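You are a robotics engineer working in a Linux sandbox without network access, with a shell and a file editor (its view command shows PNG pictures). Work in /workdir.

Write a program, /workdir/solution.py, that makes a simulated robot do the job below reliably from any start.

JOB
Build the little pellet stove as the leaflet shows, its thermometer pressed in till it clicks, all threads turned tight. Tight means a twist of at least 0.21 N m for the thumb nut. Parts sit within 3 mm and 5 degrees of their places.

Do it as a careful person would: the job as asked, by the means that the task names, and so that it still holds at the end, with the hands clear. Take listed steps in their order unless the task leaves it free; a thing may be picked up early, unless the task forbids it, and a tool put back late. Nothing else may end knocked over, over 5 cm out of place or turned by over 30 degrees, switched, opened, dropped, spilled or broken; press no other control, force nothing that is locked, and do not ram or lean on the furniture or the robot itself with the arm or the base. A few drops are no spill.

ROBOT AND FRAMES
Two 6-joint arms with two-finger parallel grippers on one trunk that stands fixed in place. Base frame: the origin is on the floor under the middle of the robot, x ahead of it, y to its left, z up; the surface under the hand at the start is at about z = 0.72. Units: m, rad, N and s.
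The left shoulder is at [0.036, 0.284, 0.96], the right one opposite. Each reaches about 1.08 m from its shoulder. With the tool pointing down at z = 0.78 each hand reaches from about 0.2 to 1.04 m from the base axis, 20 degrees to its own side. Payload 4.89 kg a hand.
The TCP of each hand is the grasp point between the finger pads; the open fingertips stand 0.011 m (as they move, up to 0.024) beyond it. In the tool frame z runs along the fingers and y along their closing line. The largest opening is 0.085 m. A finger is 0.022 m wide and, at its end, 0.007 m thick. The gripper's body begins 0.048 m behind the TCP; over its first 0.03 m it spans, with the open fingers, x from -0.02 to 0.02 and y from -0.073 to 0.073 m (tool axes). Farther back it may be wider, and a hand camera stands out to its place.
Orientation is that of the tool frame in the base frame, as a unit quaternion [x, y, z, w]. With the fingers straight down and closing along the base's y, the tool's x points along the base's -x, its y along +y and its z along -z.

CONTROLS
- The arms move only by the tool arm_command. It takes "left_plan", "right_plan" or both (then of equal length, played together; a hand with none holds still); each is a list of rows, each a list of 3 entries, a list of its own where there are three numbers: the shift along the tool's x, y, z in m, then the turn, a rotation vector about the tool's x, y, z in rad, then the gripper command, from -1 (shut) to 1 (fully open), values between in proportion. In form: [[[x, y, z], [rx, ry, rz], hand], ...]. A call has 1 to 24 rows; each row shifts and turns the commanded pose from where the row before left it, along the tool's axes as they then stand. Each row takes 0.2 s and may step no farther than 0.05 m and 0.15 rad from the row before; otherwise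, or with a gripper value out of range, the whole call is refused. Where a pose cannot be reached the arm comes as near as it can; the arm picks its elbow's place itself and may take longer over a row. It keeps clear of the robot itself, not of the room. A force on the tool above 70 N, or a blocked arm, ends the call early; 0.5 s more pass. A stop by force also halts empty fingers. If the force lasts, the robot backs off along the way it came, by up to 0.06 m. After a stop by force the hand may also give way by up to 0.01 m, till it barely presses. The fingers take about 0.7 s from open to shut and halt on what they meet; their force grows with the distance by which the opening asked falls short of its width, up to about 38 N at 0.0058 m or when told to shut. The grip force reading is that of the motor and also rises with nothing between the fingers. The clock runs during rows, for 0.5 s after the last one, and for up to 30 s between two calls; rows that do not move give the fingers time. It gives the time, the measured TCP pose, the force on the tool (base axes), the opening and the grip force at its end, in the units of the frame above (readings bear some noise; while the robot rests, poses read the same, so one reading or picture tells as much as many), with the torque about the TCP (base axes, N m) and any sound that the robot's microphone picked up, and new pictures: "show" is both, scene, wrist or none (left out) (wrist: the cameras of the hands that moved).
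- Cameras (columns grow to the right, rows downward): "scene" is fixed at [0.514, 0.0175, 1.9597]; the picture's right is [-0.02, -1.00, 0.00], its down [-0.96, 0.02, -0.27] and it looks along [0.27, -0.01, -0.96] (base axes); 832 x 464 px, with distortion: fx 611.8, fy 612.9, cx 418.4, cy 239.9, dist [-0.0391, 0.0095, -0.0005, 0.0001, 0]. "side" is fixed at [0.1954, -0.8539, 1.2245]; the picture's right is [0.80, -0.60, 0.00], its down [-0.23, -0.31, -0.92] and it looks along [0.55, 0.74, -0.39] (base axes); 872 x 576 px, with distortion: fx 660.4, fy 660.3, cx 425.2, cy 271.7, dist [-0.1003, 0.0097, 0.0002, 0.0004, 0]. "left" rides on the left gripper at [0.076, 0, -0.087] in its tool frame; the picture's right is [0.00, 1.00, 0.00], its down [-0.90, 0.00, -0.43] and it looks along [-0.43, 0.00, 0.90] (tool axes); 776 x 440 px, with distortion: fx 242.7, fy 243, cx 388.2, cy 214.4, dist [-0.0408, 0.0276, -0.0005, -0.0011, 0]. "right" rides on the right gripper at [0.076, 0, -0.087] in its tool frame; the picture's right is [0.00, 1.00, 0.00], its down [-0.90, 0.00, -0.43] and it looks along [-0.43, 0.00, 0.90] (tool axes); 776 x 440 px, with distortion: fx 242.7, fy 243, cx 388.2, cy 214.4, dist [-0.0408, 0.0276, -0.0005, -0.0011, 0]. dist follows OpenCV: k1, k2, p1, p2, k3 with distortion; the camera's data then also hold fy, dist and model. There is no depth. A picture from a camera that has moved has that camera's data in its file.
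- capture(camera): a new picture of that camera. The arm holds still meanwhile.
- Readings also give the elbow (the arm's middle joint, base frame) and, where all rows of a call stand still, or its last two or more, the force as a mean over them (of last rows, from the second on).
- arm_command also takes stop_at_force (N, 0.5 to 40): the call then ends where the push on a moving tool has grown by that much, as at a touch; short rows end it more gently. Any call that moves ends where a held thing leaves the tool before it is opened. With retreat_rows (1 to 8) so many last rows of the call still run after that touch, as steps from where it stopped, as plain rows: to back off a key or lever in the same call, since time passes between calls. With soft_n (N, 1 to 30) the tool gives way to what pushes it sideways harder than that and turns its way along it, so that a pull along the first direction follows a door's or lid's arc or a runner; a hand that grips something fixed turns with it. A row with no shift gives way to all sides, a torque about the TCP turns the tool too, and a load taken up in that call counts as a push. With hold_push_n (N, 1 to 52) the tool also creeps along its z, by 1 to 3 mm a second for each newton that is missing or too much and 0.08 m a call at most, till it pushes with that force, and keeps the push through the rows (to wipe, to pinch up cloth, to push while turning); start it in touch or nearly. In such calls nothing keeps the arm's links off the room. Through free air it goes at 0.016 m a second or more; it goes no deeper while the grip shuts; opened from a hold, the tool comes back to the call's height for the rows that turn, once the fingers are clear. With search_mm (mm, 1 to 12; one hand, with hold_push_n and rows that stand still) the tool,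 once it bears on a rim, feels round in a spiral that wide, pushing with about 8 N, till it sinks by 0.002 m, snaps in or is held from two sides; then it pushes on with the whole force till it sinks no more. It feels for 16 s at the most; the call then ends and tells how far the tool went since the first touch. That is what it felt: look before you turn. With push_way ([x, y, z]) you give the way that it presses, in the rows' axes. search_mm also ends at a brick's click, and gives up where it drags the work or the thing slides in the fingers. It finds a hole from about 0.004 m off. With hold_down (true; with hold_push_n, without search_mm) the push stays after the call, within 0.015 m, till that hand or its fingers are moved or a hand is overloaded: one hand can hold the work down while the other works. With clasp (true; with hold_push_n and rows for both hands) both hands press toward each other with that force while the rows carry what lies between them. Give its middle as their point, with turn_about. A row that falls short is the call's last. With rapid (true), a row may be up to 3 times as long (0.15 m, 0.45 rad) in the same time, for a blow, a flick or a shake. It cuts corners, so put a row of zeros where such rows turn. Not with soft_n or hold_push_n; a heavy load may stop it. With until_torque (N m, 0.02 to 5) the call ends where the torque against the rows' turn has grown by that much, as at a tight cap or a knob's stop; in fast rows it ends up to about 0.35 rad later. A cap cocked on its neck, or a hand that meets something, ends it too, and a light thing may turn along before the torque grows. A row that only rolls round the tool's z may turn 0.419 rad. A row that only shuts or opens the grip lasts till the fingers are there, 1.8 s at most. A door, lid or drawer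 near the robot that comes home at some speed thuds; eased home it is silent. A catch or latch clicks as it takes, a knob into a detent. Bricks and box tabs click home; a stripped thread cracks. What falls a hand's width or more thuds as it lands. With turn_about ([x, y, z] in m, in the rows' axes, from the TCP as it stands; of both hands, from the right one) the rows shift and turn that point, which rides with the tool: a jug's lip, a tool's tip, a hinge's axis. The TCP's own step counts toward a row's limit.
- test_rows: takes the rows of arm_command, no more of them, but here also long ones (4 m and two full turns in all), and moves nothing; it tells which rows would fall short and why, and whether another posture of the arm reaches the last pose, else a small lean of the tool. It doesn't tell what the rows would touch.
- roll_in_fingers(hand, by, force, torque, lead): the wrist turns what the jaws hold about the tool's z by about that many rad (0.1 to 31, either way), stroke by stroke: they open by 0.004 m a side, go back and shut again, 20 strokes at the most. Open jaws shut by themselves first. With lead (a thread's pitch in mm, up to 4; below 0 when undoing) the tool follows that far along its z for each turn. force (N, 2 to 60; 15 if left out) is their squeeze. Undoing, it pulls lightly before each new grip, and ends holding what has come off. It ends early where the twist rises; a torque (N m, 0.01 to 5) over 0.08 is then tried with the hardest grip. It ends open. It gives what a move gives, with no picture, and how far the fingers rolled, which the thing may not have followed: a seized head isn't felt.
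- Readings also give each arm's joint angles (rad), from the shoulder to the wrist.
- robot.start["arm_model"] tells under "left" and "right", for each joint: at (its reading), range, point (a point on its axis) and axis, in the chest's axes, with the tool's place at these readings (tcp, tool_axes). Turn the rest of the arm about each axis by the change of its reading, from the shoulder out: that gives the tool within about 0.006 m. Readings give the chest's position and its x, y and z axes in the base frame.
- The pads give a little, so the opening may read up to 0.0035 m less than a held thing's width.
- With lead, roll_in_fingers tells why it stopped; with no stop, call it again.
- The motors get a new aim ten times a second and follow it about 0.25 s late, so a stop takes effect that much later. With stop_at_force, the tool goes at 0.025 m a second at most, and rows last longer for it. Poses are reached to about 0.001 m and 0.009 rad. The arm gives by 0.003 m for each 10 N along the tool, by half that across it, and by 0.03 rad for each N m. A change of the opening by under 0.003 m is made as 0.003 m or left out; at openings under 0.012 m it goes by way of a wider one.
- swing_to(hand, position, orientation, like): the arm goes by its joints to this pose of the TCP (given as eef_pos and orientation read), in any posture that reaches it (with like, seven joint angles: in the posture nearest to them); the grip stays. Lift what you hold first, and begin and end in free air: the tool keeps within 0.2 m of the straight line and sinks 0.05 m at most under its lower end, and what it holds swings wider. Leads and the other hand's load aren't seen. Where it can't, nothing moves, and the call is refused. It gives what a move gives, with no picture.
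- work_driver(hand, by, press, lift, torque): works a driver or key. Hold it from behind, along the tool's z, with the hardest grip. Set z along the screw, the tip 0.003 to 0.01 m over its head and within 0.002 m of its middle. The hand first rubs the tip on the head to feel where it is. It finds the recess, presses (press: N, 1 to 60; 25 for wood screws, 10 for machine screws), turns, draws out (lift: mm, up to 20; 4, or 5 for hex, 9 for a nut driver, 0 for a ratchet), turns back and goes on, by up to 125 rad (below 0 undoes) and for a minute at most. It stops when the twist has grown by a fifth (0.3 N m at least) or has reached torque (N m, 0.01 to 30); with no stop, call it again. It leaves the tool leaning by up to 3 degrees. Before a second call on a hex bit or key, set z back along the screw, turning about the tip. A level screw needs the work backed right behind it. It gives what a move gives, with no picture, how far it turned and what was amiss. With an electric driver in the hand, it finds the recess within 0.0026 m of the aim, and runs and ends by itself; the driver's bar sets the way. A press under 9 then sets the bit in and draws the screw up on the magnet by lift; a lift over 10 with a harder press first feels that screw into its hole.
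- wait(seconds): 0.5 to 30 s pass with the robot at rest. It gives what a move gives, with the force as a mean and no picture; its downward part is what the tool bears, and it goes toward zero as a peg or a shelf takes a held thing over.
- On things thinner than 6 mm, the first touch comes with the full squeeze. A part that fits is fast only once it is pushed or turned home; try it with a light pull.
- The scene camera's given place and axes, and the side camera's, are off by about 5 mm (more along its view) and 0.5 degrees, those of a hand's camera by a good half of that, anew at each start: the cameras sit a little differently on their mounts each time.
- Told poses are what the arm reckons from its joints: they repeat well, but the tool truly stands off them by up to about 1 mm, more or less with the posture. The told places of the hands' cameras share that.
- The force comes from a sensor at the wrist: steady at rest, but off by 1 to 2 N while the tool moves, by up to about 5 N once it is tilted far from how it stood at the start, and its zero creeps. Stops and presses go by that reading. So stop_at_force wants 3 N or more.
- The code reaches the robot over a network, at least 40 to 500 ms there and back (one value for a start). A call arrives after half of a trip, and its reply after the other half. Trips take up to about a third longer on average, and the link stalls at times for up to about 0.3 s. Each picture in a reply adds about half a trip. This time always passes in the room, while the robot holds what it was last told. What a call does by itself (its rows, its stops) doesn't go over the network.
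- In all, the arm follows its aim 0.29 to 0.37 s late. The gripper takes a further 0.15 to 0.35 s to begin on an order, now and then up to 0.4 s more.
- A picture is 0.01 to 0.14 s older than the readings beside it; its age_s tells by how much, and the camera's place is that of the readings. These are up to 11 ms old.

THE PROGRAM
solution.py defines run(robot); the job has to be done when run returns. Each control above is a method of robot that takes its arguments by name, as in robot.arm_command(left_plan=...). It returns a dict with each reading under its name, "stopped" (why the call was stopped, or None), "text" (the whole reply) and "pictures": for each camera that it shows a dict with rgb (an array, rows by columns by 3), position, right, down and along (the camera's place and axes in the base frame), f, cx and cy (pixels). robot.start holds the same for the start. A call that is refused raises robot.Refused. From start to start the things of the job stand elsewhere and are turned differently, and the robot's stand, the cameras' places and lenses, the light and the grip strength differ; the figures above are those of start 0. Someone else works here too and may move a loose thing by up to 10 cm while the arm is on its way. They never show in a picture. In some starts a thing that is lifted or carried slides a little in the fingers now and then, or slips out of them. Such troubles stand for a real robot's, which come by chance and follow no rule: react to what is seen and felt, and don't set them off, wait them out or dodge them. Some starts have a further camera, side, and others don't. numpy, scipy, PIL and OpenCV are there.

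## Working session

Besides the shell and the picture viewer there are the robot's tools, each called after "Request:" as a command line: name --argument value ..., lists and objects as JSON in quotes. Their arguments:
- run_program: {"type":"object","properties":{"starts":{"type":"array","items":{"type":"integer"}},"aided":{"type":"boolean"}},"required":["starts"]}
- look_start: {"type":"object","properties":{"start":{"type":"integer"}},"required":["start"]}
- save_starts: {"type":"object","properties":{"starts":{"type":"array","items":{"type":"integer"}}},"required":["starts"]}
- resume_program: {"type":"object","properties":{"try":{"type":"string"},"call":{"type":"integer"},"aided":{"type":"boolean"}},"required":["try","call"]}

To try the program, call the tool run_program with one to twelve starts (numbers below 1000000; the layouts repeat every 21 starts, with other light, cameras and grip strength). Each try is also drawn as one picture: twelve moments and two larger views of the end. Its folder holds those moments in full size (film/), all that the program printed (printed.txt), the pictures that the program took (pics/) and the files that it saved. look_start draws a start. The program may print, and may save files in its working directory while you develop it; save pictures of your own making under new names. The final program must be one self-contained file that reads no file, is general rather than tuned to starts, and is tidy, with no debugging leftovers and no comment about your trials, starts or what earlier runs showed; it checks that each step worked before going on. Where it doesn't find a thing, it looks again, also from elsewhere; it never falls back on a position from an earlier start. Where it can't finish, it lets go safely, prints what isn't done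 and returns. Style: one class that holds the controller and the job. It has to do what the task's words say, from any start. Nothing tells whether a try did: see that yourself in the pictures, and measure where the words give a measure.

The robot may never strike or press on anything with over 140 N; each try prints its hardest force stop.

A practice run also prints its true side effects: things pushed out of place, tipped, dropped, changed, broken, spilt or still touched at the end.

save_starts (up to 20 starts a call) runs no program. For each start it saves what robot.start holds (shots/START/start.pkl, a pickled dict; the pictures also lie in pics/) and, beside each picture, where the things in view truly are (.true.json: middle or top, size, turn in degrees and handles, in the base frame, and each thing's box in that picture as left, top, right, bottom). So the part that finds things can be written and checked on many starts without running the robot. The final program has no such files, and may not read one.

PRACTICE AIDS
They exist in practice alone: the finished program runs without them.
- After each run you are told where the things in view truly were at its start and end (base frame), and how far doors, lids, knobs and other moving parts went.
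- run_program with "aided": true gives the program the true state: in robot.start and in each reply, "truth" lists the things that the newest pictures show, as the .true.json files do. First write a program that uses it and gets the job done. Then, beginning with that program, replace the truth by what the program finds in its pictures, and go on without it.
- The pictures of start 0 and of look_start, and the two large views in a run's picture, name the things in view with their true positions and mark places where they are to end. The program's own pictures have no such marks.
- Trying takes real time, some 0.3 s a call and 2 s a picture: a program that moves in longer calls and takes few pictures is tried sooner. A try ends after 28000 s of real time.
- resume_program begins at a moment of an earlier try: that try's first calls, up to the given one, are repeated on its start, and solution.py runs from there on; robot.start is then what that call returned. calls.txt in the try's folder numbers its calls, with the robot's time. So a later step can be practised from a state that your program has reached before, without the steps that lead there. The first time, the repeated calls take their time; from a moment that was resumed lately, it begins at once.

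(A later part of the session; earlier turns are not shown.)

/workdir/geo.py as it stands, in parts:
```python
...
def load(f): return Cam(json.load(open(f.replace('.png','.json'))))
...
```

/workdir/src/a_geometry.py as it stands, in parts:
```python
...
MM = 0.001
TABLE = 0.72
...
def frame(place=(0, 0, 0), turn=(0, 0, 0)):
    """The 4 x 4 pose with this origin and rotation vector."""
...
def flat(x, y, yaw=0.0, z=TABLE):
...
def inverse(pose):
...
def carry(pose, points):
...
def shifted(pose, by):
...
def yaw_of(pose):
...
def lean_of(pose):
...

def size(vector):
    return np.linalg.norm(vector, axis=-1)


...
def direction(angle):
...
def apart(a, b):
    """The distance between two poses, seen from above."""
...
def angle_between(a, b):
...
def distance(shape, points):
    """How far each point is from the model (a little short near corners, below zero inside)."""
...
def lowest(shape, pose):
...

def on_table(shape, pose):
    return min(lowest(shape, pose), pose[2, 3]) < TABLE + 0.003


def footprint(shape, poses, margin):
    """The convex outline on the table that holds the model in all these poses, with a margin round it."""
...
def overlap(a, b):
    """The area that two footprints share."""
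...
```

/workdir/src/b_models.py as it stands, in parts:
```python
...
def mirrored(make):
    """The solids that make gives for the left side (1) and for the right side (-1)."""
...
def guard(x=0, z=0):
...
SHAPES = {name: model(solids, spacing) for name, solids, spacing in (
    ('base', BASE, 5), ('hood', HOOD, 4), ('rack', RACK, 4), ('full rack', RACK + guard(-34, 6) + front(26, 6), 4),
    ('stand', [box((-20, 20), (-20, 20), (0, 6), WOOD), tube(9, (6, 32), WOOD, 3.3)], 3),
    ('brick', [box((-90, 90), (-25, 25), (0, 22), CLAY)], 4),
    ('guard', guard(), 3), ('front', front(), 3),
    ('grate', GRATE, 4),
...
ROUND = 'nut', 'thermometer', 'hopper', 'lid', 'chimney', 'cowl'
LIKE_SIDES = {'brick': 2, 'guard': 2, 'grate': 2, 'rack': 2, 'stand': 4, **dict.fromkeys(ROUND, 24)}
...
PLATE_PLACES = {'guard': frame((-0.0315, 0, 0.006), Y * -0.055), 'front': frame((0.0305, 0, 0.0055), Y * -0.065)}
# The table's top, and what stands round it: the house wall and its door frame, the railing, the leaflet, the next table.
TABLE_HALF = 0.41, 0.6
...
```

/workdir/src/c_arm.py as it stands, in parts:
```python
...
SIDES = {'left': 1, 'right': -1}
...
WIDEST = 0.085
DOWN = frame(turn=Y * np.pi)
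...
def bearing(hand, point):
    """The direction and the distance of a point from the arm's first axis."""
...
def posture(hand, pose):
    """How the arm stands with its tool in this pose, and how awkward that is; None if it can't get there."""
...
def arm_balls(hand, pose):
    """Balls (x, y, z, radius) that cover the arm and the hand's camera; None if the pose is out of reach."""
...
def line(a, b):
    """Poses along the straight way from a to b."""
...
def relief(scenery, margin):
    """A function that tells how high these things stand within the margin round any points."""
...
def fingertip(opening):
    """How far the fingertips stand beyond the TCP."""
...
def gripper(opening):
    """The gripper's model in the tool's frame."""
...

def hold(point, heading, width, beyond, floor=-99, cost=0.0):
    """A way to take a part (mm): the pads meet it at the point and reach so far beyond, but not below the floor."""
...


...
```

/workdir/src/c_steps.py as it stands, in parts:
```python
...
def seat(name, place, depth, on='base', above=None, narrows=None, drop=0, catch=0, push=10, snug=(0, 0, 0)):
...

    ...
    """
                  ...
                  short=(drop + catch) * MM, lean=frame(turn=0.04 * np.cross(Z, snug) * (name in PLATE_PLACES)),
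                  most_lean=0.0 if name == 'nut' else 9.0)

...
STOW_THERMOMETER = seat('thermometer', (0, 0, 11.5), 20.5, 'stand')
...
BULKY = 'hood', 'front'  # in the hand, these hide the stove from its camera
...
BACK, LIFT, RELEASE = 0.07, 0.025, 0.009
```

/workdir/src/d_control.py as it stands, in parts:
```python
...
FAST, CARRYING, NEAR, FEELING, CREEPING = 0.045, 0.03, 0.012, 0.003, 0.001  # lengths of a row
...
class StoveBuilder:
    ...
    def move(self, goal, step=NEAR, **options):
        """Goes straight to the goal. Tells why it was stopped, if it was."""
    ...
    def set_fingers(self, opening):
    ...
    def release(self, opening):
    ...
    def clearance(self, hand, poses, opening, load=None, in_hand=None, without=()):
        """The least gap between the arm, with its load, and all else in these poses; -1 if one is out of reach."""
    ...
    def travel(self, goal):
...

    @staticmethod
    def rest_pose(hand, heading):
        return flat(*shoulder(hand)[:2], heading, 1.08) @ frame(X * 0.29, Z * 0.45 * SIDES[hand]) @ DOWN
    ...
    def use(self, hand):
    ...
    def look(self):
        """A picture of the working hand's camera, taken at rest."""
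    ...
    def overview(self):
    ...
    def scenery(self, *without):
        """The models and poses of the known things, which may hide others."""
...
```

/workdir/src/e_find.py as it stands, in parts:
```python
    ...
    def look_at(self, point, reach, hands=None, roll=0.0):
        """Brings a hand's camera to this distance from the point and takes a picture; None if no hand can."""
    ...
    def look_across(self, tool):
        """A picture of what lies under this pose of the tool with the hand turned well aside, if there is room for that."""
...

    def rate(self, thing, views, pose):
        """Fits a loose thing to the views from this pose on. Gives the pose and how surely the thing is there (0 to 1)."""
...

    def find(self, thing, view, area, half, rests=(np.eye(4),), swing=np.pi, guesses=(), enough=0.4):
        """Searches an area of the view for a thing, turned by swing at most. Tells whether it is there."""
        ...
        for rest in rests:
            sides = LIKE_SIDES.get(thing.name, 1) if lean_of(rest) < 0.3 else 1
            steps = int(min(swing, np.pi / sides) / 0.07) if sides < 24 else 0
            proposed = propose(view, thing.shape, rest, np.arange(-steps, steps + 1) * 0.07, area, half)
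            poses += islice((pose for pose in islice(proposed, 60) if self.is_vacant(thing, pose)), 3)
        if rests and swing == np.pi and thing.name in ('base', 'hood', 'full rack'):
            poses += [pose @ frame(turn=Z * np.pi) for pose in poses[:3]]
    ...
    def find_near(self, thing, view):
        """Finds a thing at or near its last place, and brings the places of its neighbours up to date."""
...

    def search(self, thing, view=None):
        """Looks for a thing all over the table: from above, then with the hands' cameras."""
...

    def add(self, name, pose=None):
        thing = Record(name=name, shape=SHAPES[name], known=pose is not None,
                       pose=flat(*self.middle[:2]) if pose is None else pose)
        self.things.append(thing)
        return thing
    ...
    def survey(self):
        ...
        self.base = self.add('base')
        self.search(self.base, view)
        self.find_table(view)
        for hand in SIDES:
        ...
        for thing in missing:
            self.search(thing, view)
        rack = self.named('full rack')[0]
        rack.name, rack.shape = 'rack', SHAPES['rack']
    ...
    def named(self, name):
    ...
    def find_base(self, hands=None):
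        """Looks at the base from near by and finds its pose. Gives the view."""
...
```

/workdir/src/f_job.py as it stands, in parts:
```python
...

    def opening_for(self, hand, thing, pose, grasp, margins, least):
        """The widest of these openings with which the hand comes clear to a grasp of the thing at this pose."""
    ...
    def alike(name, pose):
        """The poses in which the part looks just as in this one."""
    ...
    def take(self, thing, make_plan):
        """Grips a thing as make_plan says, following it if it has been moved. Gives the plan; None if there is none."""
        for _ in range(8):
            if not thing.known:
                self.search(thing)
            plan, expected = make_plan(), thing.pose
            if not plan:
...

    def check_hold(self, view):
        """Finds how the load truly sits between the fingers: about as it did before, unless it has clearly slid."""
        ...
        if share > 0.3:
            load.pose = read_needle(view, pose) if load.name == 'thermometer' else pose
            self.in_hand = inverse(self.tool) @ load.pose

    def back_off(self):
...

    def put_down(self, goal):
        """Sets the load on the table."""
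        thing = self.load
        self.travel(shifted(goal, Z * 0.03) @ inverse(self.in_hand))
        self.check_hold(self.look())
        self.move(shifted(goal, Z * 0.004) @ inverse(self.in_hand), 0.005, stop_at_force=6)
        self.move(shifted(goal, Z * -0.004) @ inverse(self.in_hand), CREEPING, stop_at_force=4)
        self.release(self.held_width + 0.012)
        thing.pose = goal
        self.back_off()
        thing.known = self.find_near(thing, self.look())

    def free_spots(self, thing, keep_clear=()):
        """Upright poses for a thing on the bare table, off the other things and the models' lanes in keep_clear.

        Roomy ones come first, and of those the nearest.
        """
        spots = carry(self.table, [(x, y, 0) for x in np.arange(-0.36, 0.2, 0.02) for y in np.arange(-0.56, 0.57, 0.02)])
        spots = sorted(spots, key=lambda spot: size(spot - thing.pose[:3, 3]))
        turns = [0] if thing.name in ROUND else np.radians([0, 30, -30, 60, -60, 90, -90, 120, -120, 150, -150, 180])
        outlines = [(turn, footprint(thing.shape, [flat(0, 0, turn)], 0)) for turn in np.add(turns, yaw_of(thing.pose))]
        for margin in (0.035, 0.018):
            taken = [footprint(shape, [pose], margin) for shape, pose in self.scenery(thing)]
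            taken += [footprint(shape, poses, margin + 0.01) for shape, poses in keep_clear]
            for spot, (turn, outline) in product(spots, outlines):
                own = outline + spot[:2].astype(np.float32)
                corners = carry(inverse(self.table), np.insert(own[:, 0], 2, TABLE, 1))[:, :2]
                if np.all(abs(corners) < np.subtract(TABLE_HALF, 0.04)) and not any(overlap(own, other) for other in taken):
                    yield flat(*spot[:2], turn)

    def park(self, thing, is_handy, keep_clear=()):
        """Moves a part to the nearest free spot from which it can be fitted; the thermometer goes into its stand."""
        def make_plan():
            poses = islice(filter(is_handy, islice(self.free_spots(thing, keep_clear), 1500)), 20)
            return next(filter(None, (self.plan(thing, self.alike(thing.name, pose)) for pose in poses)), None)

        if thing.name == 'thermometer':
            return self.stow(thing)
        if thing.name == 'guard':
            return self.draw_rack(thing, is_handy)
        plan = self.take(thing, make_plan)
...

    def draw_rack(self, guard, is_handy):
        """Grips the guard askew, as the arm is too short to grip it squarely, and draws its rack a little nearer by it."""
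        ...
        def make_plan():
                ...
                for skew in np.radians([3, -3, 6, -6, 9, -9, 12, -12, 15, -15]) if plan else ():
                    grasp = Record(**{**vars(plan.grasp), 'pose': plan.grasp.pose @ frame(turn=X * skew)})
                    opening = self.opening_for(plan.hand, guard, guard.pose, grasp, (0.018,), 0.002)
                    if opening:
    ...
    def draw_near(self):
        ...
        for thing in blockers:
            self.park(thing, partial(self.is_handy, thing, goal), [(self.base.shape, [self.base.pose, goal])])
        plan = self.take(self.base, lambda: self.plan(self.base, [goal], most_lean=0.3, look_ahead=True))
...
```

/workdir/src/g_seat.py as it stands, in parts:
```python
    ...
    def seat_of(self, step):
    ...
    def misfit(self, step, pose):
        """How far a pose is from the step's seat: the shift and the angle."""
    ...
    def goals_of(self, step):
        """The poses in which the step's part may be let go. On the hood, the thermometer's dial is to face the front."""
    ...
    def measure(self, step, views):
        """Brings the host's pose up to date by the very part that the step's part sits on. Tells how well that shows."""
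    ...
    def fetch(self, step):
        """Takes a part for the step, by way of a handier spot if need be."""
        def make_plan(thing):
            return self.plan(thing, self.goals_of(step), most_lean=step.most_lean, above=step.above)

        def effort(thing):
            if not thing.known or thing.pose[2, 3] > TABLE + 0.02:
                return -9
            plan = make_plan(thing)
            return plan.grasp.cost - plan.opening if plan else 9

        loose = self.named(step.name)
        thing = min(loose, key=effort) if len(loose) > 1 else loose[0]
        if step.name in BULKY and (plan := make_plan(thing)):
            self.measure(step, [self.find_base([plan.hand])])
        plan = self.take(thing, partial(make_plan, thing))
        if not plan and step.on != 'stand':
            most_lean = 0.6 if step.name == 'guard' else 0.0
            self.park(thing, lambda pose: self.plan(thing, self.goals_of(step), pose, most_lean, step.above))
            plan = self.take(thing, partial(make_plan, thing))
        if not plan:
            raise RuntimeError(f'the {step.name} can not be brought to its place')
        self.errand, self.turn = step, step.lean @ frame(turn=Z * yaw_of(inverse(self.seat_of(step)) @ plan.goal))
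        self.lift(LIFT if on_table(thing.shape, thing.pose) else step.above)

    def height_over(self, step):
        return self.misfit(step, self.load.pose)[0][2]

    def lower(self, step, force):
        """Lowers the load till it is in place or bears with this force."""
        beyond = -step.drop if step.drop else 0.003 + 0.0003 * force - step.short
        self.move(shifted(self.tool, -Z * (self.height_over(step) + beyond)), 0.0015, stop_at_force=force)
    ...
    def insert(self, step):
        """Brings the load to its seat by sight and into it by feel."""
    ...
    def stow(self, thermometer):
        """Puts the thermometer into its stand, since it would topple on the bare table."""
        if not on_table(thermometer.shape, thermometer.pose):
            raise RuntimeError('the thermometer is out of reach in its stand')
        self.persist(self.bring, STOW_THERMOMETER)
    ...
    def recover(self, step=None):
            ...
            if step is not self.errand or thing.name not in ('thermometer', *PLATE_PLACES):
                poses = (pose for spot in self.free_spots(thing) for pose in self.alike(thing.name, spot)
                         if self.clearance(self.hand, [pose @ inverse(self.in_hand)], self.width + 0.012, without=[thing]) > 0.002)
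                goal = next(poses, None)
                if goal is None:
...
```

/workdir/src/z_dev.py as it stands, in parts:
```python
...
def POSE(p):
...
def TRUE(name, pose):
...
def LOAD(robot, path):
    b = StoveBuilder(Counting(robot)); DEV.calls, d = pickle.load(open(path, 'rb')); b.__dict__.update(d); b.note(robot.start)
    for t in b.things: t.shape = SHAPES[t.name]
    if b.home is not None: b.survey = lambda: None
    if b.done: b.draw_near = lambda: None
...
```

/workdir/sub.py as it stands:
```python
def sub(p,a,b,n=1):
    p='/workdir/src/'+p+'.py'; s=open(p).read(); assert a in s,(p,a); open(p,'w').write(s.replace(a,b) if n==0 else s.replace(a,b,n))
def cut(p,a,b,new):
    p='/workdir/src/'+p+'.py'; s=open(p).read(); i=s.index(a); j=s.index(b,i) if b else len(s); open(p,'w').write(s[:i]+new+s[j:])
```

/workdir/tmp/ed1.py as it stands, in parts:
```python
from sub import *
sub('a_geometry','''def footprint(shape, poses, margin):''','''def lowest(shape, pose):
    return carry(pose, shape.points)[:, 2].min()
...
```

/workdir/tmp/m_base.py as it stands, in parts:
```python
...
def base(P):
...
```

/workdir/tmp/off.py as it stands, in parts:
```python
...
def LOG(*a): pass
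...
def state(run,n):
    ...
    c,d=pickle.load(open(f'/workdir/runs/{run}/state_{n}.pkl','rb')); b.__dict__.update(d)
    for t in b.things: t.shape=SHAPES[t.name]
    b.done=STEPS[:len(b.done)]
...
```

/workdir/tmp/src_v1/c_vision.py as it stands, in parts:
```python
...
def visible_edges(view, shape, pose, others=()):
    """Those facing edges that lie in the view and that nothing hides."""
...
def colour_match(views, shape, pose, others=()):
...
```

View /workdir/tmp/m.png

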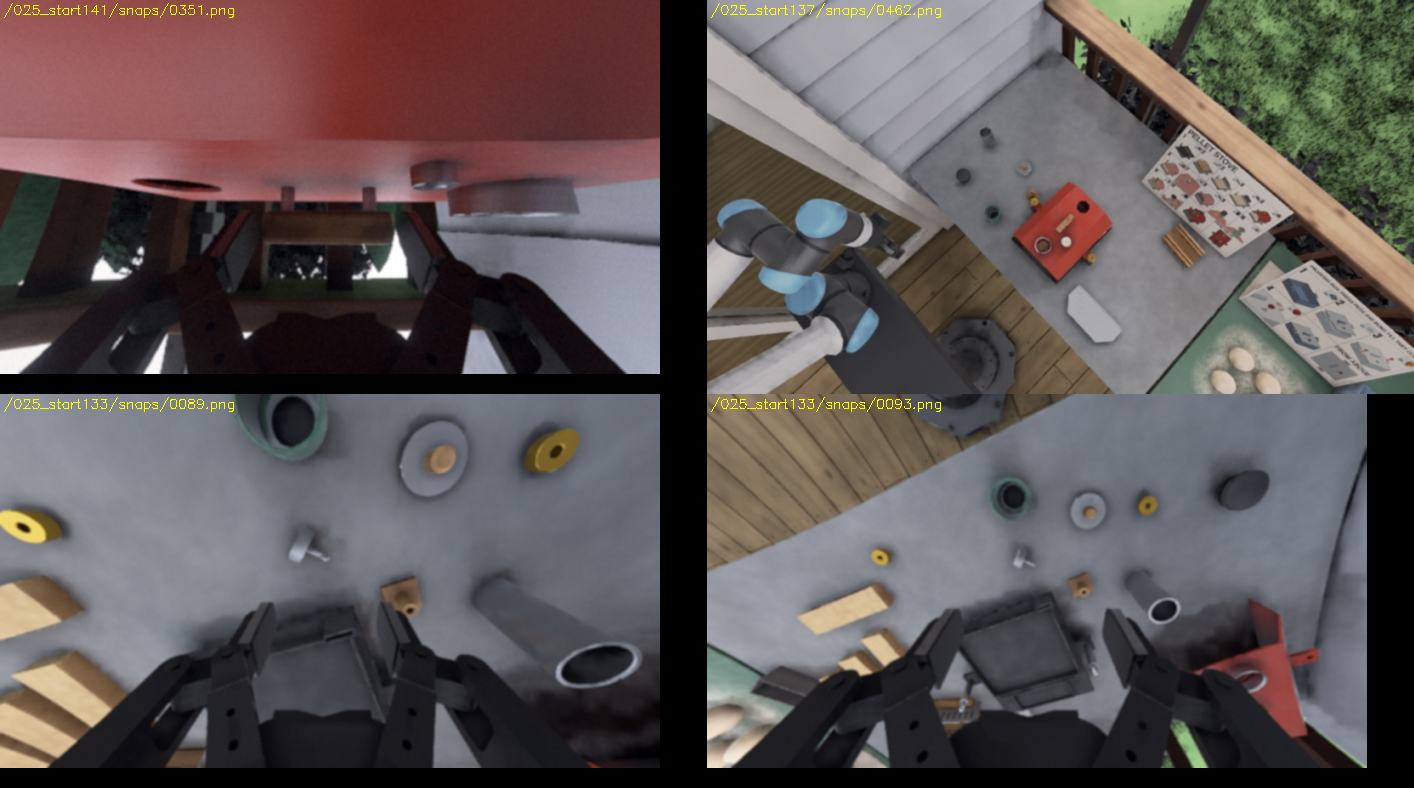

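```bash
cd /workdir; cp -r src tmp/src_025; cat > tmp/ed3.py <<'E'
from sub import *
# ---- geometry
sub('a_geometry','''def size(vector):''','''def tilt_of(pose):
    return np.arccos(np.clip(pose[2, 2], -1, 1))


def size(vector):''')
sub('a_geometry','''def on_table(shape, pose):''','''def middle_of(shape, pose):
    return carry(pose, (shape.low + shape.high) / 2)


def on_table(shape, pose):''')
sub('b_models','''# The table's top''','''

def rests(name, *tilts, axis=Y):
    """The poses in which a part lies over the origin when it is tipped by these angles (degrees)."""
    shape, poses = SHAPES[name], [frame(turn=axis * np.radians(tilt)) for tilt in tilts]
    return [shifted(pose, -middle_of(shape, pose) * (1, 1, 0) - Z * lowest(shape, pose)) if tilt else pose
            for tilt, pose in zip(tilts, poses)]


# How the parts may come to lie when they fall; plates may also lean on something.
FALLS = {'brick': rests('brick', 0, 25, 90, axis=X), 'guard': rests('guard', -90, -60, -30),
         'grate': rests('grate', 0, 90, 180) + rests('grate', 90, axis=X), 'nut': rests('nut', 0, 90, 180),
         'thermometer': rests('thermometer', 0, 60, 90, 180), 'front': rests('front', 90, -78.2, 55, -55, 25, -25),
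         'hopper': rests('hopper', 0, 90, 180), 'lid': rests('lid', 0, 140, 180), 'chimney': rests('chimney', 0, 90),
         'cowl': rests('cowl', 0, 65, 77, 180)}
# How they are set down, the best first. Where a part can't stay so, it tips over the right way.
STAGES = {'brick': rests('brick', 0, 55, axis=X), 'guard': rests('guard', -60), 'hood': rests('hood', 0),
          'grate': rests('grate', 0, 90) + rests('grate', 90, axis=X), 'nut': rests('nut', 0, 90),
          'thermometer': rests('thermometer', 60, 90), 'front': rests('front', 90, 60),
          'hopper': rests('hopper', 0, 90), 'lid': rests('lid', 0, 40, 60, 140), 'chimney': rests('chimney', 0, 90),
          'cowl': rests('cowl', 0, 70)}
GUARD_PROP = frame((-0.098, 0, 0.0535), Y * -1.477)  # on the bricks and the front's posts, its top edge juts out


def has_fallen(pose):
    return tilt_of(pose) > 0.5


# The table's top''')
# ---- holds
cut('c_arm','def hold(point',None,'''def hold(point, across, width, beyond, floor=-999, cost=0.0, up=Z, leans=(0, 60), skews=(0,), room=2.0):
    """A way to take a part (mm, degrees).

    The pads close along across, meet it at the point and reach so far beyond, but not below the floor. The hand comes
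    from up, or leans from there about that line. Round a plate's edge the fingers may stand askew, and the plate then
    turns to them. They need so much room to other things.
    """
    pose = frame(np.array(point) * MM)
    pose[:3, :3] = np.c_[np.cross(across, up), across, up]
    return Record(pose=pose, width=width * MM, beyond=beyond * MM, floor=floor * MM, cost=cost, room=room * MM,
                  leans=[np.radians(lean) for lean in np.arange(-172.5, 181, 7.5) if leans[0] <= abs(lean) <= leans[1]],
                  skews=np.radians(skews))


def all_round(level, *measures, **options):
    return [hold((0, 0, level), np.append(direction(heading), 0), *measures, **options)
            for heading in np.radians(np.arange(0, 180, 15))]


HOLDS = {
    'base': [hold((-130.2, 0, 38), X, 4, 5)],
    'brick': [hold((0, 0, 17), Y, 50, 5, 11)],
    'guard': [hold((0, y, 44), X, 3, 8, cost=abs(y) / 400) for y in (0, -25, 25, -50, 50, -70, 70)],
    'grate': mirrored(lambda s: [hold((s * 26.5, 0, 28), X, 3, 8), hold((0, s * 63.5, 28), Y, 3, 8, cost=0.15)]),
    'hood': [hold((12, 0, 124), Y, 17.4, 9), hold((12, 0, 124), X, 70, 9, cost=0.3)],
    'nut': all_round(10, 28, 6, 3, leans=(0, 15)) + all_round(14, 28, 6, 1.5, leans=(20, 60)),
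    'thermometer': all_round(31, 34, 5, 21),
    'front': [hold((-14.5, 0, 84), Y, 49, 9)],
    'hopper': all_round(45, 56, 10),
    'lid': all_round(20, 19, 6),
    'chimney': all_round(85, 46, 12),
    'cowl': all_round(30, 54, 7)}
SKEWS = 12, -12, 19, -19, 26, -26, 33, -33
FALLEN_HOLDS = {
    'brick': mirrored(lambda s: [hold((0, s * 17, 11), Z, 22, 6, up=s * Y, leans=(0, 30))]),
    'guard': [*(hold((0, y, 26), Z, 52, 1.1, cost=abs(y) / 400, up=X, leans=(0, 0), room=0.2) for y in (0, -35, 35, -70, 70)),
              *(hold((0, y, 46), X, 3, 6, cost=abs(y) / 400, leans=(0, 15), skews=SKEWS) for y in (0, -40, 40))],
    'grate': mirrored(lambda s: [hold((0, s * 42, 18), X, 55.4, 6, cost=0.3, leans=(0, 180)),
                                 hold((0, s * 42, 17.7), Z, 35.4, 6, cost=0.4, up=s * Y, leans=(30, 90))]),
    'nut': all_round(9.5, 28, 7, leans=(75, 105)) + all_round(1, 28, 6, leans=(120, 150)),
    'thermometer': all_round(31, 34, 7, leans=(65, 105)) + all_round(22, 34, 8, leans=(120, 150)),
    'front': [hold((-14.5, 0, 84), Y, 49, 11, leans=(65, 90)),
              *(hold((0, y, 94), X, 3, 6, leans=(0, 30), skews=SKEWS) for y in (-40, 40))],
    'hopper': all_round(34, 56, 9, leans=(75, 105)) + all_round(22, 56, 9, leans=(120, 150)),
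    'lid': all_round(9.4, 55.6, 6, leans=(60, 150)),
    'chimney': all_round(50, 46, 9, leans=(60, 120), cost=0.1),
    'cowl': all_round(30, 54, 7, leans=(65, 105)) + all_round(-1, 36.8, 6, leans=(110, 150))}
STEEPEST = 1.08


@cache
def grasps(name, fallen):
    """The grasps of a part, each with the tool's pose in the part's frame as the fingers go in and once they have shut."""
    found = []
    for way, flip in product(HOLDS[name] + FALLEN_HOLDS.get(name, []) * fallen, (0, np.pi)):
        for lean in way.leans:
            pads = way.pose @ frame(turn=Z * flip) @ frame(turn=Y * lean) @ DOWN
            for beyond in np.arange(way.beyond, -0.004, -0.001):
                reach = frame(Z * (beyond - fingertip(way.width)))
                points = carry(pads @ reach, gripper(way.width + 0.005).points)
                if points[:, 2].min() > way.floor and distance(SHAPES[name], points).min() > 0.001:
                    found += [Record(pose=pads @ frame(turn=X * skew) @ reach, held=pads @ reach, width=way.width,
                                     skew=abs(skew), room=way.room, cost=way.cost + 3.5 * abs(skew)) for skew in way.skews]
                    break
    return found


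''')
# ---- planning
cut('f_job','    def opening_for','    @staticmethod\n    def alike','''    def opening_for(self, hand, thing, pose, grasp, margins=(0.03, 0.018, 0.01), room=0.002):
        """The widest of these openings with which the hand comes clear to a grasp of the thing at this pose, and shuts."""
        tool, room = pose @ grasp.pose, min(room, grasp.room)
        way = [tool @ frame(Z * -back) for back in np.linspace(0, BACK, 4)] + [shifted(tool, Z * LIFT)]
        gap = partial(self.clearance, hand, without=[thing])
        for opening in np.minimum(WIDEST, grasp.width + np.array((0.015,) if grasp.skew else margins)):
            if gap(way, opening) > room and all(gap([tool], width) > room / 2 for width in np.arange(grasp.width, opening, 0.008)):
                return opening
        return None

    def pickings(self, thing, pose, goals, most_lean=STEEPEST):
        """The ways (hand, grasp, goals) to take a thing at this pose and tip it as the goals lie, the easiest first."""
        options, goals = grasps(thing.name, bool(has_fallen(pose))), np.array(goals)
        tools = pose @ np.array([grasp.pose for grasp in options])
        slopes = -np.array([grasp.held[:3, 2] for grasp in options]) @ goals[:, 2, :3].T
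        leans = np.arccos(np.clip([-tools[:, 2, 2], slopes.max(1)], -1, 1))
        crowding = np.zeros(len(options))
        for (shape, place), side in product(self.scenery(thing), (1, -1)):
            if apart(place, pose) < 0.1 + size(shape.high):
                fingers = tools @ np.array([(0, side * (grasp.width / 2 + 0.015), 0.018, 1) for grasp in options])[..., None]
                crowding += 15 * (0.025 - distance(shape, carry(inverse(place), fingers[:, :3, 0]))).clip(0, 0.02)
        ways = [(options[k].cost + 3 * leans[:, k].max() + crowding[k] + arm.strain + 0.3 * bearing(hand, pose[:3, 3])[1], hand, k)
                for hand, k in product(SIDES, np.flatnonzero(leans.max(0) < most_lean + 0.09)) if (arm := posture(hand, tools[k]))]
        for _, hand, k in sorted(ways):
            arm = arm_balls(hand, tools[k])
            if np.min(distance(thing.shape, carry(inverse(pose), arm[:, :3])) - arm[:, 3]) > 0.003:
                yield hand, options[k], goals[slopes[k] > slopes[k].max() - 0.005]

    def plan(self, thing, goals, pose=None, most_lean=STEEPEST, above=0.04, look_ahead=False):
        """A hand, a grasp and one of the goals, such that the thing can be taken and put there; None if there is none."""
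        pose = thing.pose if pose is None else pose
        for hand, grasp, fitting in self.pickings(thing, pose, goals, most_lean):
            arms = [(posture(hand, shifted(goal @ grasp.held, Z * above)), goal) for goal in fitting]
            ends = [goal for arm, goal in sorted((a for a in arms if a[0] and a[0].strain < 0.4), key=lambda a: a[0].strain)]
            opening = ends and self.opening_for(hand, thing, pose, grasp)
            holding = Record(pose=grasp.held, width=grasp.width, room=grasp.room, skew=0)
            for goal in ends if opening else ():
                if look_ahead or self.opening_for(hand, thing, goal, holding, (RELEASE,), 0.0005):
                    return Record(hand=hand, grasp=grasp, opening=opening, goal=goal)
        return None

    def can_tip(self, thing, pose, rest):
        """Whether a hand can take the thing at this pose in such a way that it may be set down as rest says."""
        return any(self.opening_for(hand, thing, pose, grasp)
                   for hand, grasp, _ in islice(self.pickings(thing, pose, self.alike(thing.name, rest)), 150))

''')
cut('f_job','        for _ in range(8):\n            if not thing.known','    def check_hold','''        self.errand, balked = None, 0
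        for _ in range(8):
            if not thing.known:
                self.search(thing)
            plan, expected = make_plan(), thing.pose
            if not plan:
                return None
            LOG('take', thing.name, plan.hand, 'lean', round(np.degrees(lean_of(thing.pose @ plan.grasp.pose))), 'skew', round(np.degrees(plan.grasp.skew)), 'width', plan.grasp.width, 'open', round(plan.opening, 3)) #D
            self.use(plan.hand)
            self.opening[self.hand] = plan.opening
            before = thing.pose @ plan.grasp.pose @ frame(Z * -BACK)
            views = self.look_across(before) if thing.name in ('guard', 'nut') else []
            self.travel(before)
            views.append(self.look())
            if not self.find_near(thing, views[-1]):
                thing.known = False
                continue
            if len(views) > 1:
                pose, sureness = self.rate(thing, views, thing.pose)
                LOG('  both', round(sureness, 2), POSE(pose), TRUE(thing.name, pose)) #D
                thing.pose = pose if sureness > 0.45 else thing.pose
            if (apart(thing.pose, expected) < 0.012 and angle_between(thing.pose, expected) < 0.12
                    and self.opening_for(self.hand, thing, thing.pose, plan.grasp, [plan.opening - plan.grasp.width], 0.001)):
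                if self.close_on(thing, plan.grasp, balked < 2):
                    return plan
                balked += 1
                thing.known = balked % 3 > 0
        raise RuntimeError(f'the {thing.name} could not be gripped')

    def is_between_fingers(self, thing):
        pose, share = fit([self.look()], thing.shape, thing.pose, (0.01, 0.01, 0.001, 0, 0, 0.03), self.scenery(thing),
                          (10, 5, 2.5, 1.5))
        LOG('  last look', round(share, 2), POSE(inverse(thing.pose) @ pose)) #D
        return share > 0.33 and apart(pose, thing.pose) < 0.004

    def close_on(self, thing, grasp, look_first):
        """Goes in to the grasp and closes the fingers with their full force. If the thing isn't there, backs out again."""
        opening, tool = self.opening[self.hand], thing.pose @ grasp.pose
        self.move(tool @ frame(Z * -0.04))
        if not self.move(tool, 0.005, stop_at_force=8) and (not look_first or self.is_between_fingers(thing)):
            self.set_fingers(grasp.width - 0.007 if grasp.width > 0.02 else 0.0)
            slide = carry(inverse(self.tool), tool[:3, 3]) * (1, 0, 1)
            if grasp.skew:
                LOG('  jammed', self.width, self.force) #D
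                self.move(shifted(self.tool, Z * 0.1 * grasp.skew), 0.004)
            LOG('  width', self.width, POSE(inverse(tool) @ self.tool)) #D
            if abs(self.width - grasp.width) < 0.0028:
                self.load, self.in_hand, self.held_width = thing, frame(slide) @ inverse(grasp.held), self.width
                thing.taken_at = thing.pose
                return True
            self.set_fingers(opening)
        LOG('  backing out', self.reply['stopped']) #D
        self.move(tool @ frame(Z * -BACK))
        return False

    def lift(self, height=LIFT):
        in_slot = self.load.name in PLATE_PLACES and tilt_of(self.load.pose) < 0.2
        self.move(shifted(self.tool, (self.load.pose[:3, 2] if in_slot else Z) * height), 0.006)

''')
sub('f_job','''            load.pose = read_needle(view, pose) if load.name == 'thermometer' else pose
''','''            turned = read_needle(view, pose) if load.name == 'thermometer' else pose
            load.pose = turned if angle_between(turned, pose) < 0.3 else pose
''')
cut('f_job','    def put_down','    def draw_rack','''    def put_down(self, goal):
        """Sets the load down. Unless it then stands upright, it has to be found anew."""
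        thing = self.load
        self.travel(shifted(goal, Z * 0.03) @ inverse(self.in_hand))
        self.check_hold(self.look())
        self.move(shifted(goal, Z * 0.004) @ inverse(self.in_hand), 0.005, stop_at_force=6)
        self.move(shifted(goal, Z * -0.004) @ inverse(self.in_hand), CREEPING, stop_at_force=4)
        self.release(self.held_width + 0.012)
        thing.pose = thing.taken_at = goal
        self.back_off()
        thing.known = not has_fallen(goal) and self.find_near(thing, self.look())

    def free_spots(self, thing, rest, keep_clear=()):
        """Poses for a thing that lies as rest says on the bare table, off the other things and the lanes in keep_clear.

        Roomy ones come first, and of those the nearest. A part that has fallen is also brought well within reach.
        """
        def remoteness(spot):
            radius = min(bearing(hand, spot)[1] for hand in SIDES)
            return size(spot - thing.pose[:3, 3]) + 3 * fallen * max(0, radius - 0.62)

        fallen = has_fallen(thing.pose)
        pitch, border = (0.04, 0.07) if fallen else (0.02, 0.04)
        spots = carry(self.table, [(x, y, 0) for x in np.arange(-0.36, 0.2, pitch) for y in np.arange(-0.56, 0.57, pitch)])
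        turns = np.radians([0, 30, -30, 60, -60, 90, -90, 120, -120, 150, -150, 180]) + yaw_of(thing.pose)
        outlines = [(turn, footprint(thing.shape, [flat(0, 0, turn) @ rest], 0))
                    for turn in turns[:1 if thing.name in ROUND and not has_fallen(rest) else None]]
        for margin in (0.06, 0.035, 0.018)[not fallen:]:
            taken = [footprint(shape, [pose], margin) for shape, pose in self.scenery(thing)]
            taken += [footprint(shape, poses, margin + 0.01) for shape, poses in keep_clear]
            for spot, (turn, outline) in product(sorted(spots, key=remoteness), outlines):
                own = outline + spot[:2].astype(np.float32)
                corners = carry(inverse(self.table), np.insert(own[:, 0], 2, TABLE, 1))[:, :2]
                if np.all(abs(corners) < np.subtract(TABLE_HALF, border)) and not any(overlap(own, other) for other in taken):
                    yield flat(*spot[:2], turn) @ rest

    def transfer(self, thing, make_plan):
        plan = self.take(thing, make_plan)
        if not plan:
            raise RuntimeError(f'the {thing.name} is out of reach')
        LOG('park', thing.name, POSE(plan.goal), 'tilt', round(np.degrees(tilt_of(plan.goal))), 'lean', round(np.degrees(lean_of(plan.goal @ plan.grasp.held)))) #D
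        self.lift()
        self.put_down(plan.goal)

    def park(self, thing, is_handy, keep_clear=()):
        """Moves a part to a free spot from which it can be fitted, or a fallen one at least a stage toward that."""
        stages = STAGES[thing.name]

        def leads_on(better, pose):
            return is_handy(pose) or any(self.can_tip(thing, pose, rest) for rest in better)

        def make_plan():
            for stage, rest in enumerate(stages if has_fallen(thing.pose) else stages[:1]):
                if self.can_tip(thing, thing.pose, rest):
                    spots = islice(self.free_spots(thing, rest, keep_clear), 200 if has_fallen(rest) else 1500)
                    for pose in islice(filter(partial(leads_on, stages[:stage]), spots), 20):
                        if plan := self.plan(thing, self.alike(thing.name, pose)):
                            return plan
            return None

        self.transfer(thing, make_plan)

    def make_handy(self, thing, is_handy, keep_clear=()):
        """Brings a part where it can be taken for its step. Thermometer and guard don't stand on the bare table."""
        if thing.name == 'thermometer':
            self.stow(thing)
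        elif thing.name != 'guard':
            self.park(thing, is_handy, keep_clear)
        elif has_fallen(thing.pose):
            self.transfer(thing, lambda: self.plan(thing, [self.base.pose @ GUARD_PROP]))
        else:
            self.draw_rack(thing, is_handy)

''')
sub('f_job',"self.opening_for(plan.hand, guard, guard.pose, grasp, (0.018,), 0.002)","self.opening_for(plan.hand, guard, guard.pose, grasp, (0.018,))")
sub('f_job',"""                    grasp = Record(**{**vars(plan.grasp), 'pose': plan.grasp.pose @ frame(turn=X * skew)})
""","""                    askew = plan.grasp.pose @ frame(turn=X * skew)
                    grasp = Record(**{**vars(plan.grasp), 'pose': askew, 'held': askew})
""")
sub('f_job',"            self.park(thing, partial(self.is_handy, thing, goal)","            self.make_handy(thing, partial(self.is_handy, thing, goal)")
sub('c_steps',"most_lean=0.0 if name == 'nut' else 9.0","most_lean=0.0 if name == 'nut' else STEEPEST")
# ---- steps
cut('g_seat','''        def make_plan(thing):''','''    def height_over''','''        def make_plan(thing):
            if has_fallen(thing.pose) and step.on != 'stand' and step.name not in PLATE_PLACES:
                return None
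            return self.plan(thing, self.goals_of(step), most_lean=step.most_lean, above=step.above)

        def effort(thing):
            if not thing.known or thing.pose[2, 3] > TABLE + 0.02 or has_fallen(thing.pose):
                return -9
            plan = make_plan(thing)
            return plan.grasp.cost + 3 * lean_of(plan.grasp.pose) - plan.opening if plan else 9

        def is_handy(pose):
            most_lean = 0.9 if has_fallen(pose) and step.name in ('front', 'thermometer') else 0.55 * (step.name == 'guard')
            return self.plan(thing, self.goals_of(step), pose, most_lean, step.above)

        loose = self.named(step.name)
        thing = min(loose, key=effort) if len(loose) > 1 else loose[0]
        for _ in range(6):
            if not thing.known:
                self.search(thing)
            if step.name in BULKY and (plan := make_plan(thing)):
                self.measure(step, [self.find_base([plan.hand])])
            if plan := self.take(thing, partial(make_plan, thing)):
                self.errand, self.turn = step, step.lean @ frame(turn=Z * yaw_of(inverse(self.seat_of(step)) @ plan.goal))
                return self.lift(LIFT if on_table(thing.shape, thing.pose) else step.above)
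            (self.park if step.on == 'stand' else self.make_handy)(thing, is_handy)
        raise RuntimeError(f'the {step.name} can not be brought to its place')

''')
sub('g_seat',"""        if not on_table(thermometer.shape, thermometer.pose):
            raise""","""        if size(self.misfit(STOW_THERMOMETER, thermometer.pose)[0]) < 0.005:
            raise""")
cut('g_seat',"                poses = (pose for spot in self.free_spots(thing)","                goal = next(poses","""                spots = (spot for rest in STAGES[thing.name] for spot in islice(self.free_spots(thing, rest), 300))
                poses = (pose for spot in spots for pose in self.alike(thing.name, spot)
                         if tilt_of(pose @ inverse(self.in_hand) @ DOWN) < STEEPEST
                         and self.clearance(self.hand, [pose @ inverse(self.in_hand)], self.width + 0.012, without=[thing]) > 0.001)
""")
# ---- finding
cut('e_find','    def rate(','    def find(','''    def rate(self, thing, views, pose, freely=False):
        """Fits a loose thing to the views from this pose on, at its height and tilt or else freely.

        Gives the pose and how surely the thing is there (0 to 1).
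        """
        spins = thing.name in ROUND and lean_of(pose) < 0.3
        sways = thing.name in PLATE_PLACES and not has_fallen(pose)
        slack, pivot, others = (0.01, 0.01, 0.0003, 0, 0.05 * sways, 0 if spins else 0.06), None, self.scenery(thing)
        if freely:
            slack, pivot = (0.008, 0.008, 0.008, 0.15, 0.15, 0 if spins else 0.1), frame(middle_of(thing.shape, pose))
        elif has_fallen(pose):
            slack, pivot = (0.01, 0.01, 0.0003, 0, 0, 0 if spins else 0.15), frame(middle_of(thing.shape, pose))
        found, share = fit(views, thing.shape, pose, slack, others, (14, 8) * freely + (10, 5, 2.5, 1.5)[freely:], pivot=pivot)
        shown = max(visible_edges(view, thing.shape, found, others).part for view in views)
        sureness = share * colour_match(views, thing.shape, found, others) * min(1.0, shown / 0.35)
        if thing.name == 'thermometer' and views[-1].mount is not self.mounts['scene'] and not has_fallen(pose):
            found = read_needle(views[-1], found)
        return found if freely else shifted(found, Z * (pose[2, 3] - found[2, 3])), sureness

    def is_vacant(self, thing, pose):
        """Whether no other known thing is where this one would be. Only what stands on the table needs the room above."""
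        if has_fallen(pose) or tilt_of(pose) > 0.1 or not on_table(thing.shape, pose):
            middle = middle_of(thing.shape, pose)
            core = middle + 0.8 * (carry(pose, thing.shape.points[::3]) - middle)
            return all(np.mean(distance(shape, carry(inverse(place), core)) < -0.001) < 0.2
                       for shape, place in self.scenery(thing) + self.room())
        own = footprint(thing.shape, [pose], 0)
        others = [footprint(shape, [place], 0) for shape, place in self.scenery(thing) if on_table(shape, place)]
        return all(overlap(own, other) < 0.3 * min(cv2.contourArea(own), cv2.contourArea(other)) for other in others)

    def proposals(self, thing, view, rest, area, half, swing=np.pi):
        """Vacant poses in an area of the view for a thing that lies as rest says, turned by swing at most."""
        sides = LIKE_SIDES.get(thing.name, 1) if lean_of(rest) < 0.3 else 1
        pitch = 0.2 if thing.name in ROUND else 0.07
        steps = round(min(swing, np.pi / sides) / pitch) if sides < 24 else 0
        proposed = propose(view, thing.shape, rest, np.arange(-steps, steps + 1) * pitch, area, half)
        return (pose for pose in islice(proposed, 60) if self.is_vacant(thing, pose))

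''')
cut('e_find',"            sides = LIKE_SIDES.get(thing.name, 1) if lean_of(rest) < 0.3 else 1\n            steps","        if rests and swing","            poses += islice(self.proposals(thing, view, rest, area, half, swing), 3)\n")
cut('e_find','    def search(','    def add(','''    def sightings(self, thing, view, area, half, heaped=True):
        """Where a lost thing may lie in an area of the view, any way up, also on other things: (pose, sureness), best first."""
        ground = relief(self.scenery(thing), 0.005)
        grid = carry(area, [(x, y, 0) for x in np.linspace(-1, 1, 41) * half[0] for y in np.linspace(-1, 1, 41) * half[1]])
        levels, counts = np.unique(np.rint((ground(grid) - TABLE) / 0.011) * 0.011, return_counts=True)
        falls, poses = FALLS.get(thing.name, [np.eye(4)]), []
        for rest in falls:
            poses += islice(self.proposals(thing, view, rest, area, half), 2)
        for level, rest in product([levels[k] for k in np.argsort(-counts)[:5] if levels[k] and counts[k] > 25 and heaped], falls[:3]):
            poses += islice((pose for pose in self.proposals(thing, view, rest, shifted(area, Z * level), half)
                             if np.mean(abs(ground(carry(pose, thing.shape.points)) - TABLE - level) < 0.012) > 0.25), 2)
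        return sorted((self.rate(thing, [view], pose) for pose in poses), key=lambda rated: -rated[1])

    def inspect(self, thing, spot):
        """Looks closely round a spot, and from three sides at what looks like the thing. Tells whether it is there."""
        reach = 0.16 + 0.7 * size(thing.shape.high - thing.shape.low)
        view = self.look_at(spot, max(0.25, reach))
        seen = view and self.sightings(thing, view, flat(*spot[:2]), (0.15, 0.15))
        LOG('  glance', [(round(s, 2), round(np.degrees(tilt_of(p))), (middle_of(thing.shape, p) * 1e3).round()) for p, s in (seen or [])[:4]]) #D
        if not seen or seen[0][1] < 0.22:
            return False
        middle = middle_of(thing.shape, seen[0][0])
        aims = (middle + np.append(0.3 * reach * direction(bearing(self.hand, middle)[0] + turn), 0) for turn in (1.3, -1.3, np.pi))
        views = [view for aim in aims if (view := self.look_at(aim, 0.8 * reach))] or [view]
        seen = seen[:3] + self.sightings(thing, views[-1], flat(*middle[:2]), (0.04, 0.04))[:6]
        rated = []
        for pose in [pose for pose, _ in seen] + [thing.taken_at]:
            rated.append(self.rate(thing, views, pose))
            askew, sureness = self.rate(thing, views, rated[-1][0], freely=True)
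            resting = TABLE - 0.003 < lowest(thing.shape, askew) and on_table(thing.shape, pose)
            if thing.name in FALLS or not resting:
                rated.append((askew, sureness - 0.08 * on_table(thing.shape, pose)))
        LOG('  inspect', [(round(s, 2), round(np.degrees(tilt_of(p))), round((lowest(thing.shape, p) - TABLE) * 1e3)) for p, s in rated]) #D
        pose, sureness = max((r for r in rated if self.is_vacant(thing, r[0])), key=lambda r: r[1], default=(None, 0))
        LOG('  inspected', thing.name, round(sureness, 2), POSE(pose), 'tilt', None if pose is None else round(np.degrees(tilt_of(pose))), TRUE(thing.name, pose)) #D
        if sureness > 0.33:
            thing.pose, thing.known = pose, True
        return thing.known

    def search(self, thing):
        """Looks for a thing where it last was, then all over the table from above, then with the hands' cameras."""
        LOG('search', thing.name) #D
        area, half = (flat(*self.middle[:2]), (0.6, 0.6)) if self.table is None else (self.table, TABLE_HALF)
        thing.known, last = False, np.append(middle_of(thing.shape, thing.pose)[:2], TABLE + 0.02)

        def spots():
            yield last
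            view = self.overview()
            seen = self.sightings(thing, view, area, half, heaped=False)
            LOG('  overview', [(round(s, 2), round(np.degrees(tilt_of(p))), (middle_of(thing.shape, p) * 1e3).round()) for p, s in seen[:6]]) #D
            yield from (middle_of(thing.shape, pose) for pose, sureness in seen if sureness > 0.2)
            grid = carry(area, [(x, y, 0.02) for x in (-0.28, -0.03, 0.22) for y in np.linspace(-0.48, 0.48, 5)])
            yield from sorted(grid, key=lambda spot: size(spot - last))

        visited = []
        for spot in spots():
            if all(size(spot - other) > 0.06 for other in visited):
                visited.append(spot)
                if self.inspect(thing, spot):
                    return
        raise RuntimeError(f'the {thing.name} is nowhere to be seen')

''')
sub('e_find','''        thing = Record(name=name, shape=SHAPES[name], known=pose is not None,
                       pose=flat(*self.middle[:2]) if pose is None else pose)
''','''        known, pose = pose is not None, flat(*self.middle[:2]) if pose is None else pose
        thing = Record(name=name, shape=SHAPES[name], known=known, pose=pose, taken_at=pose)
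''')
sub('e_find',"        self.search(self.base, view)\n","""        if not self.find(self.base, view, flat(*self.middle[:2]), (0.6, 0.6)):
            self.search(self.base)
""")
sub('e_find',"            self.search(thing, view)\n","            self.search(thing)\n")
sub('z_dev',"    for t in b.things: t.shape = SHAPES[t.name]\n","    for t in b.things: t.shape = SHAPES[t.name]; t.taken_at = getattr(t, 'taken_at', t.pose)\n")
E
./py tmp/ed3.py && sed -i 's/    for t in b.things: t.shape=SHAPES\[t.name\]/    for t in b.things: t.shape=SHAPES[t.name]; t.taken_at=t.pose/' tmp/off.py
cat > tmp/t1.py <<'E'
exec(open('/workdir/tmp/off.py').read())
for n in HOLDS:
    t=time.time(); a=len(grasps(n,False)); c=len(grasps(n,True)); print(n,a,c,round(time.time()-t,1))
E
./py tmp/t1.py
```

```text
base 26 26 0.1
brick 26 62 0.0
guard 238 488 0.0
grate 120 340 0.1
hood 68 68 0.0
nut 408 888 0.1
thermometer 408 936 0.2
front 20 318 0.0
hopper 408 888 0.2
lid 360 984 0.4
chimney 408 840 0.1
cowl 408 984 0.2
```

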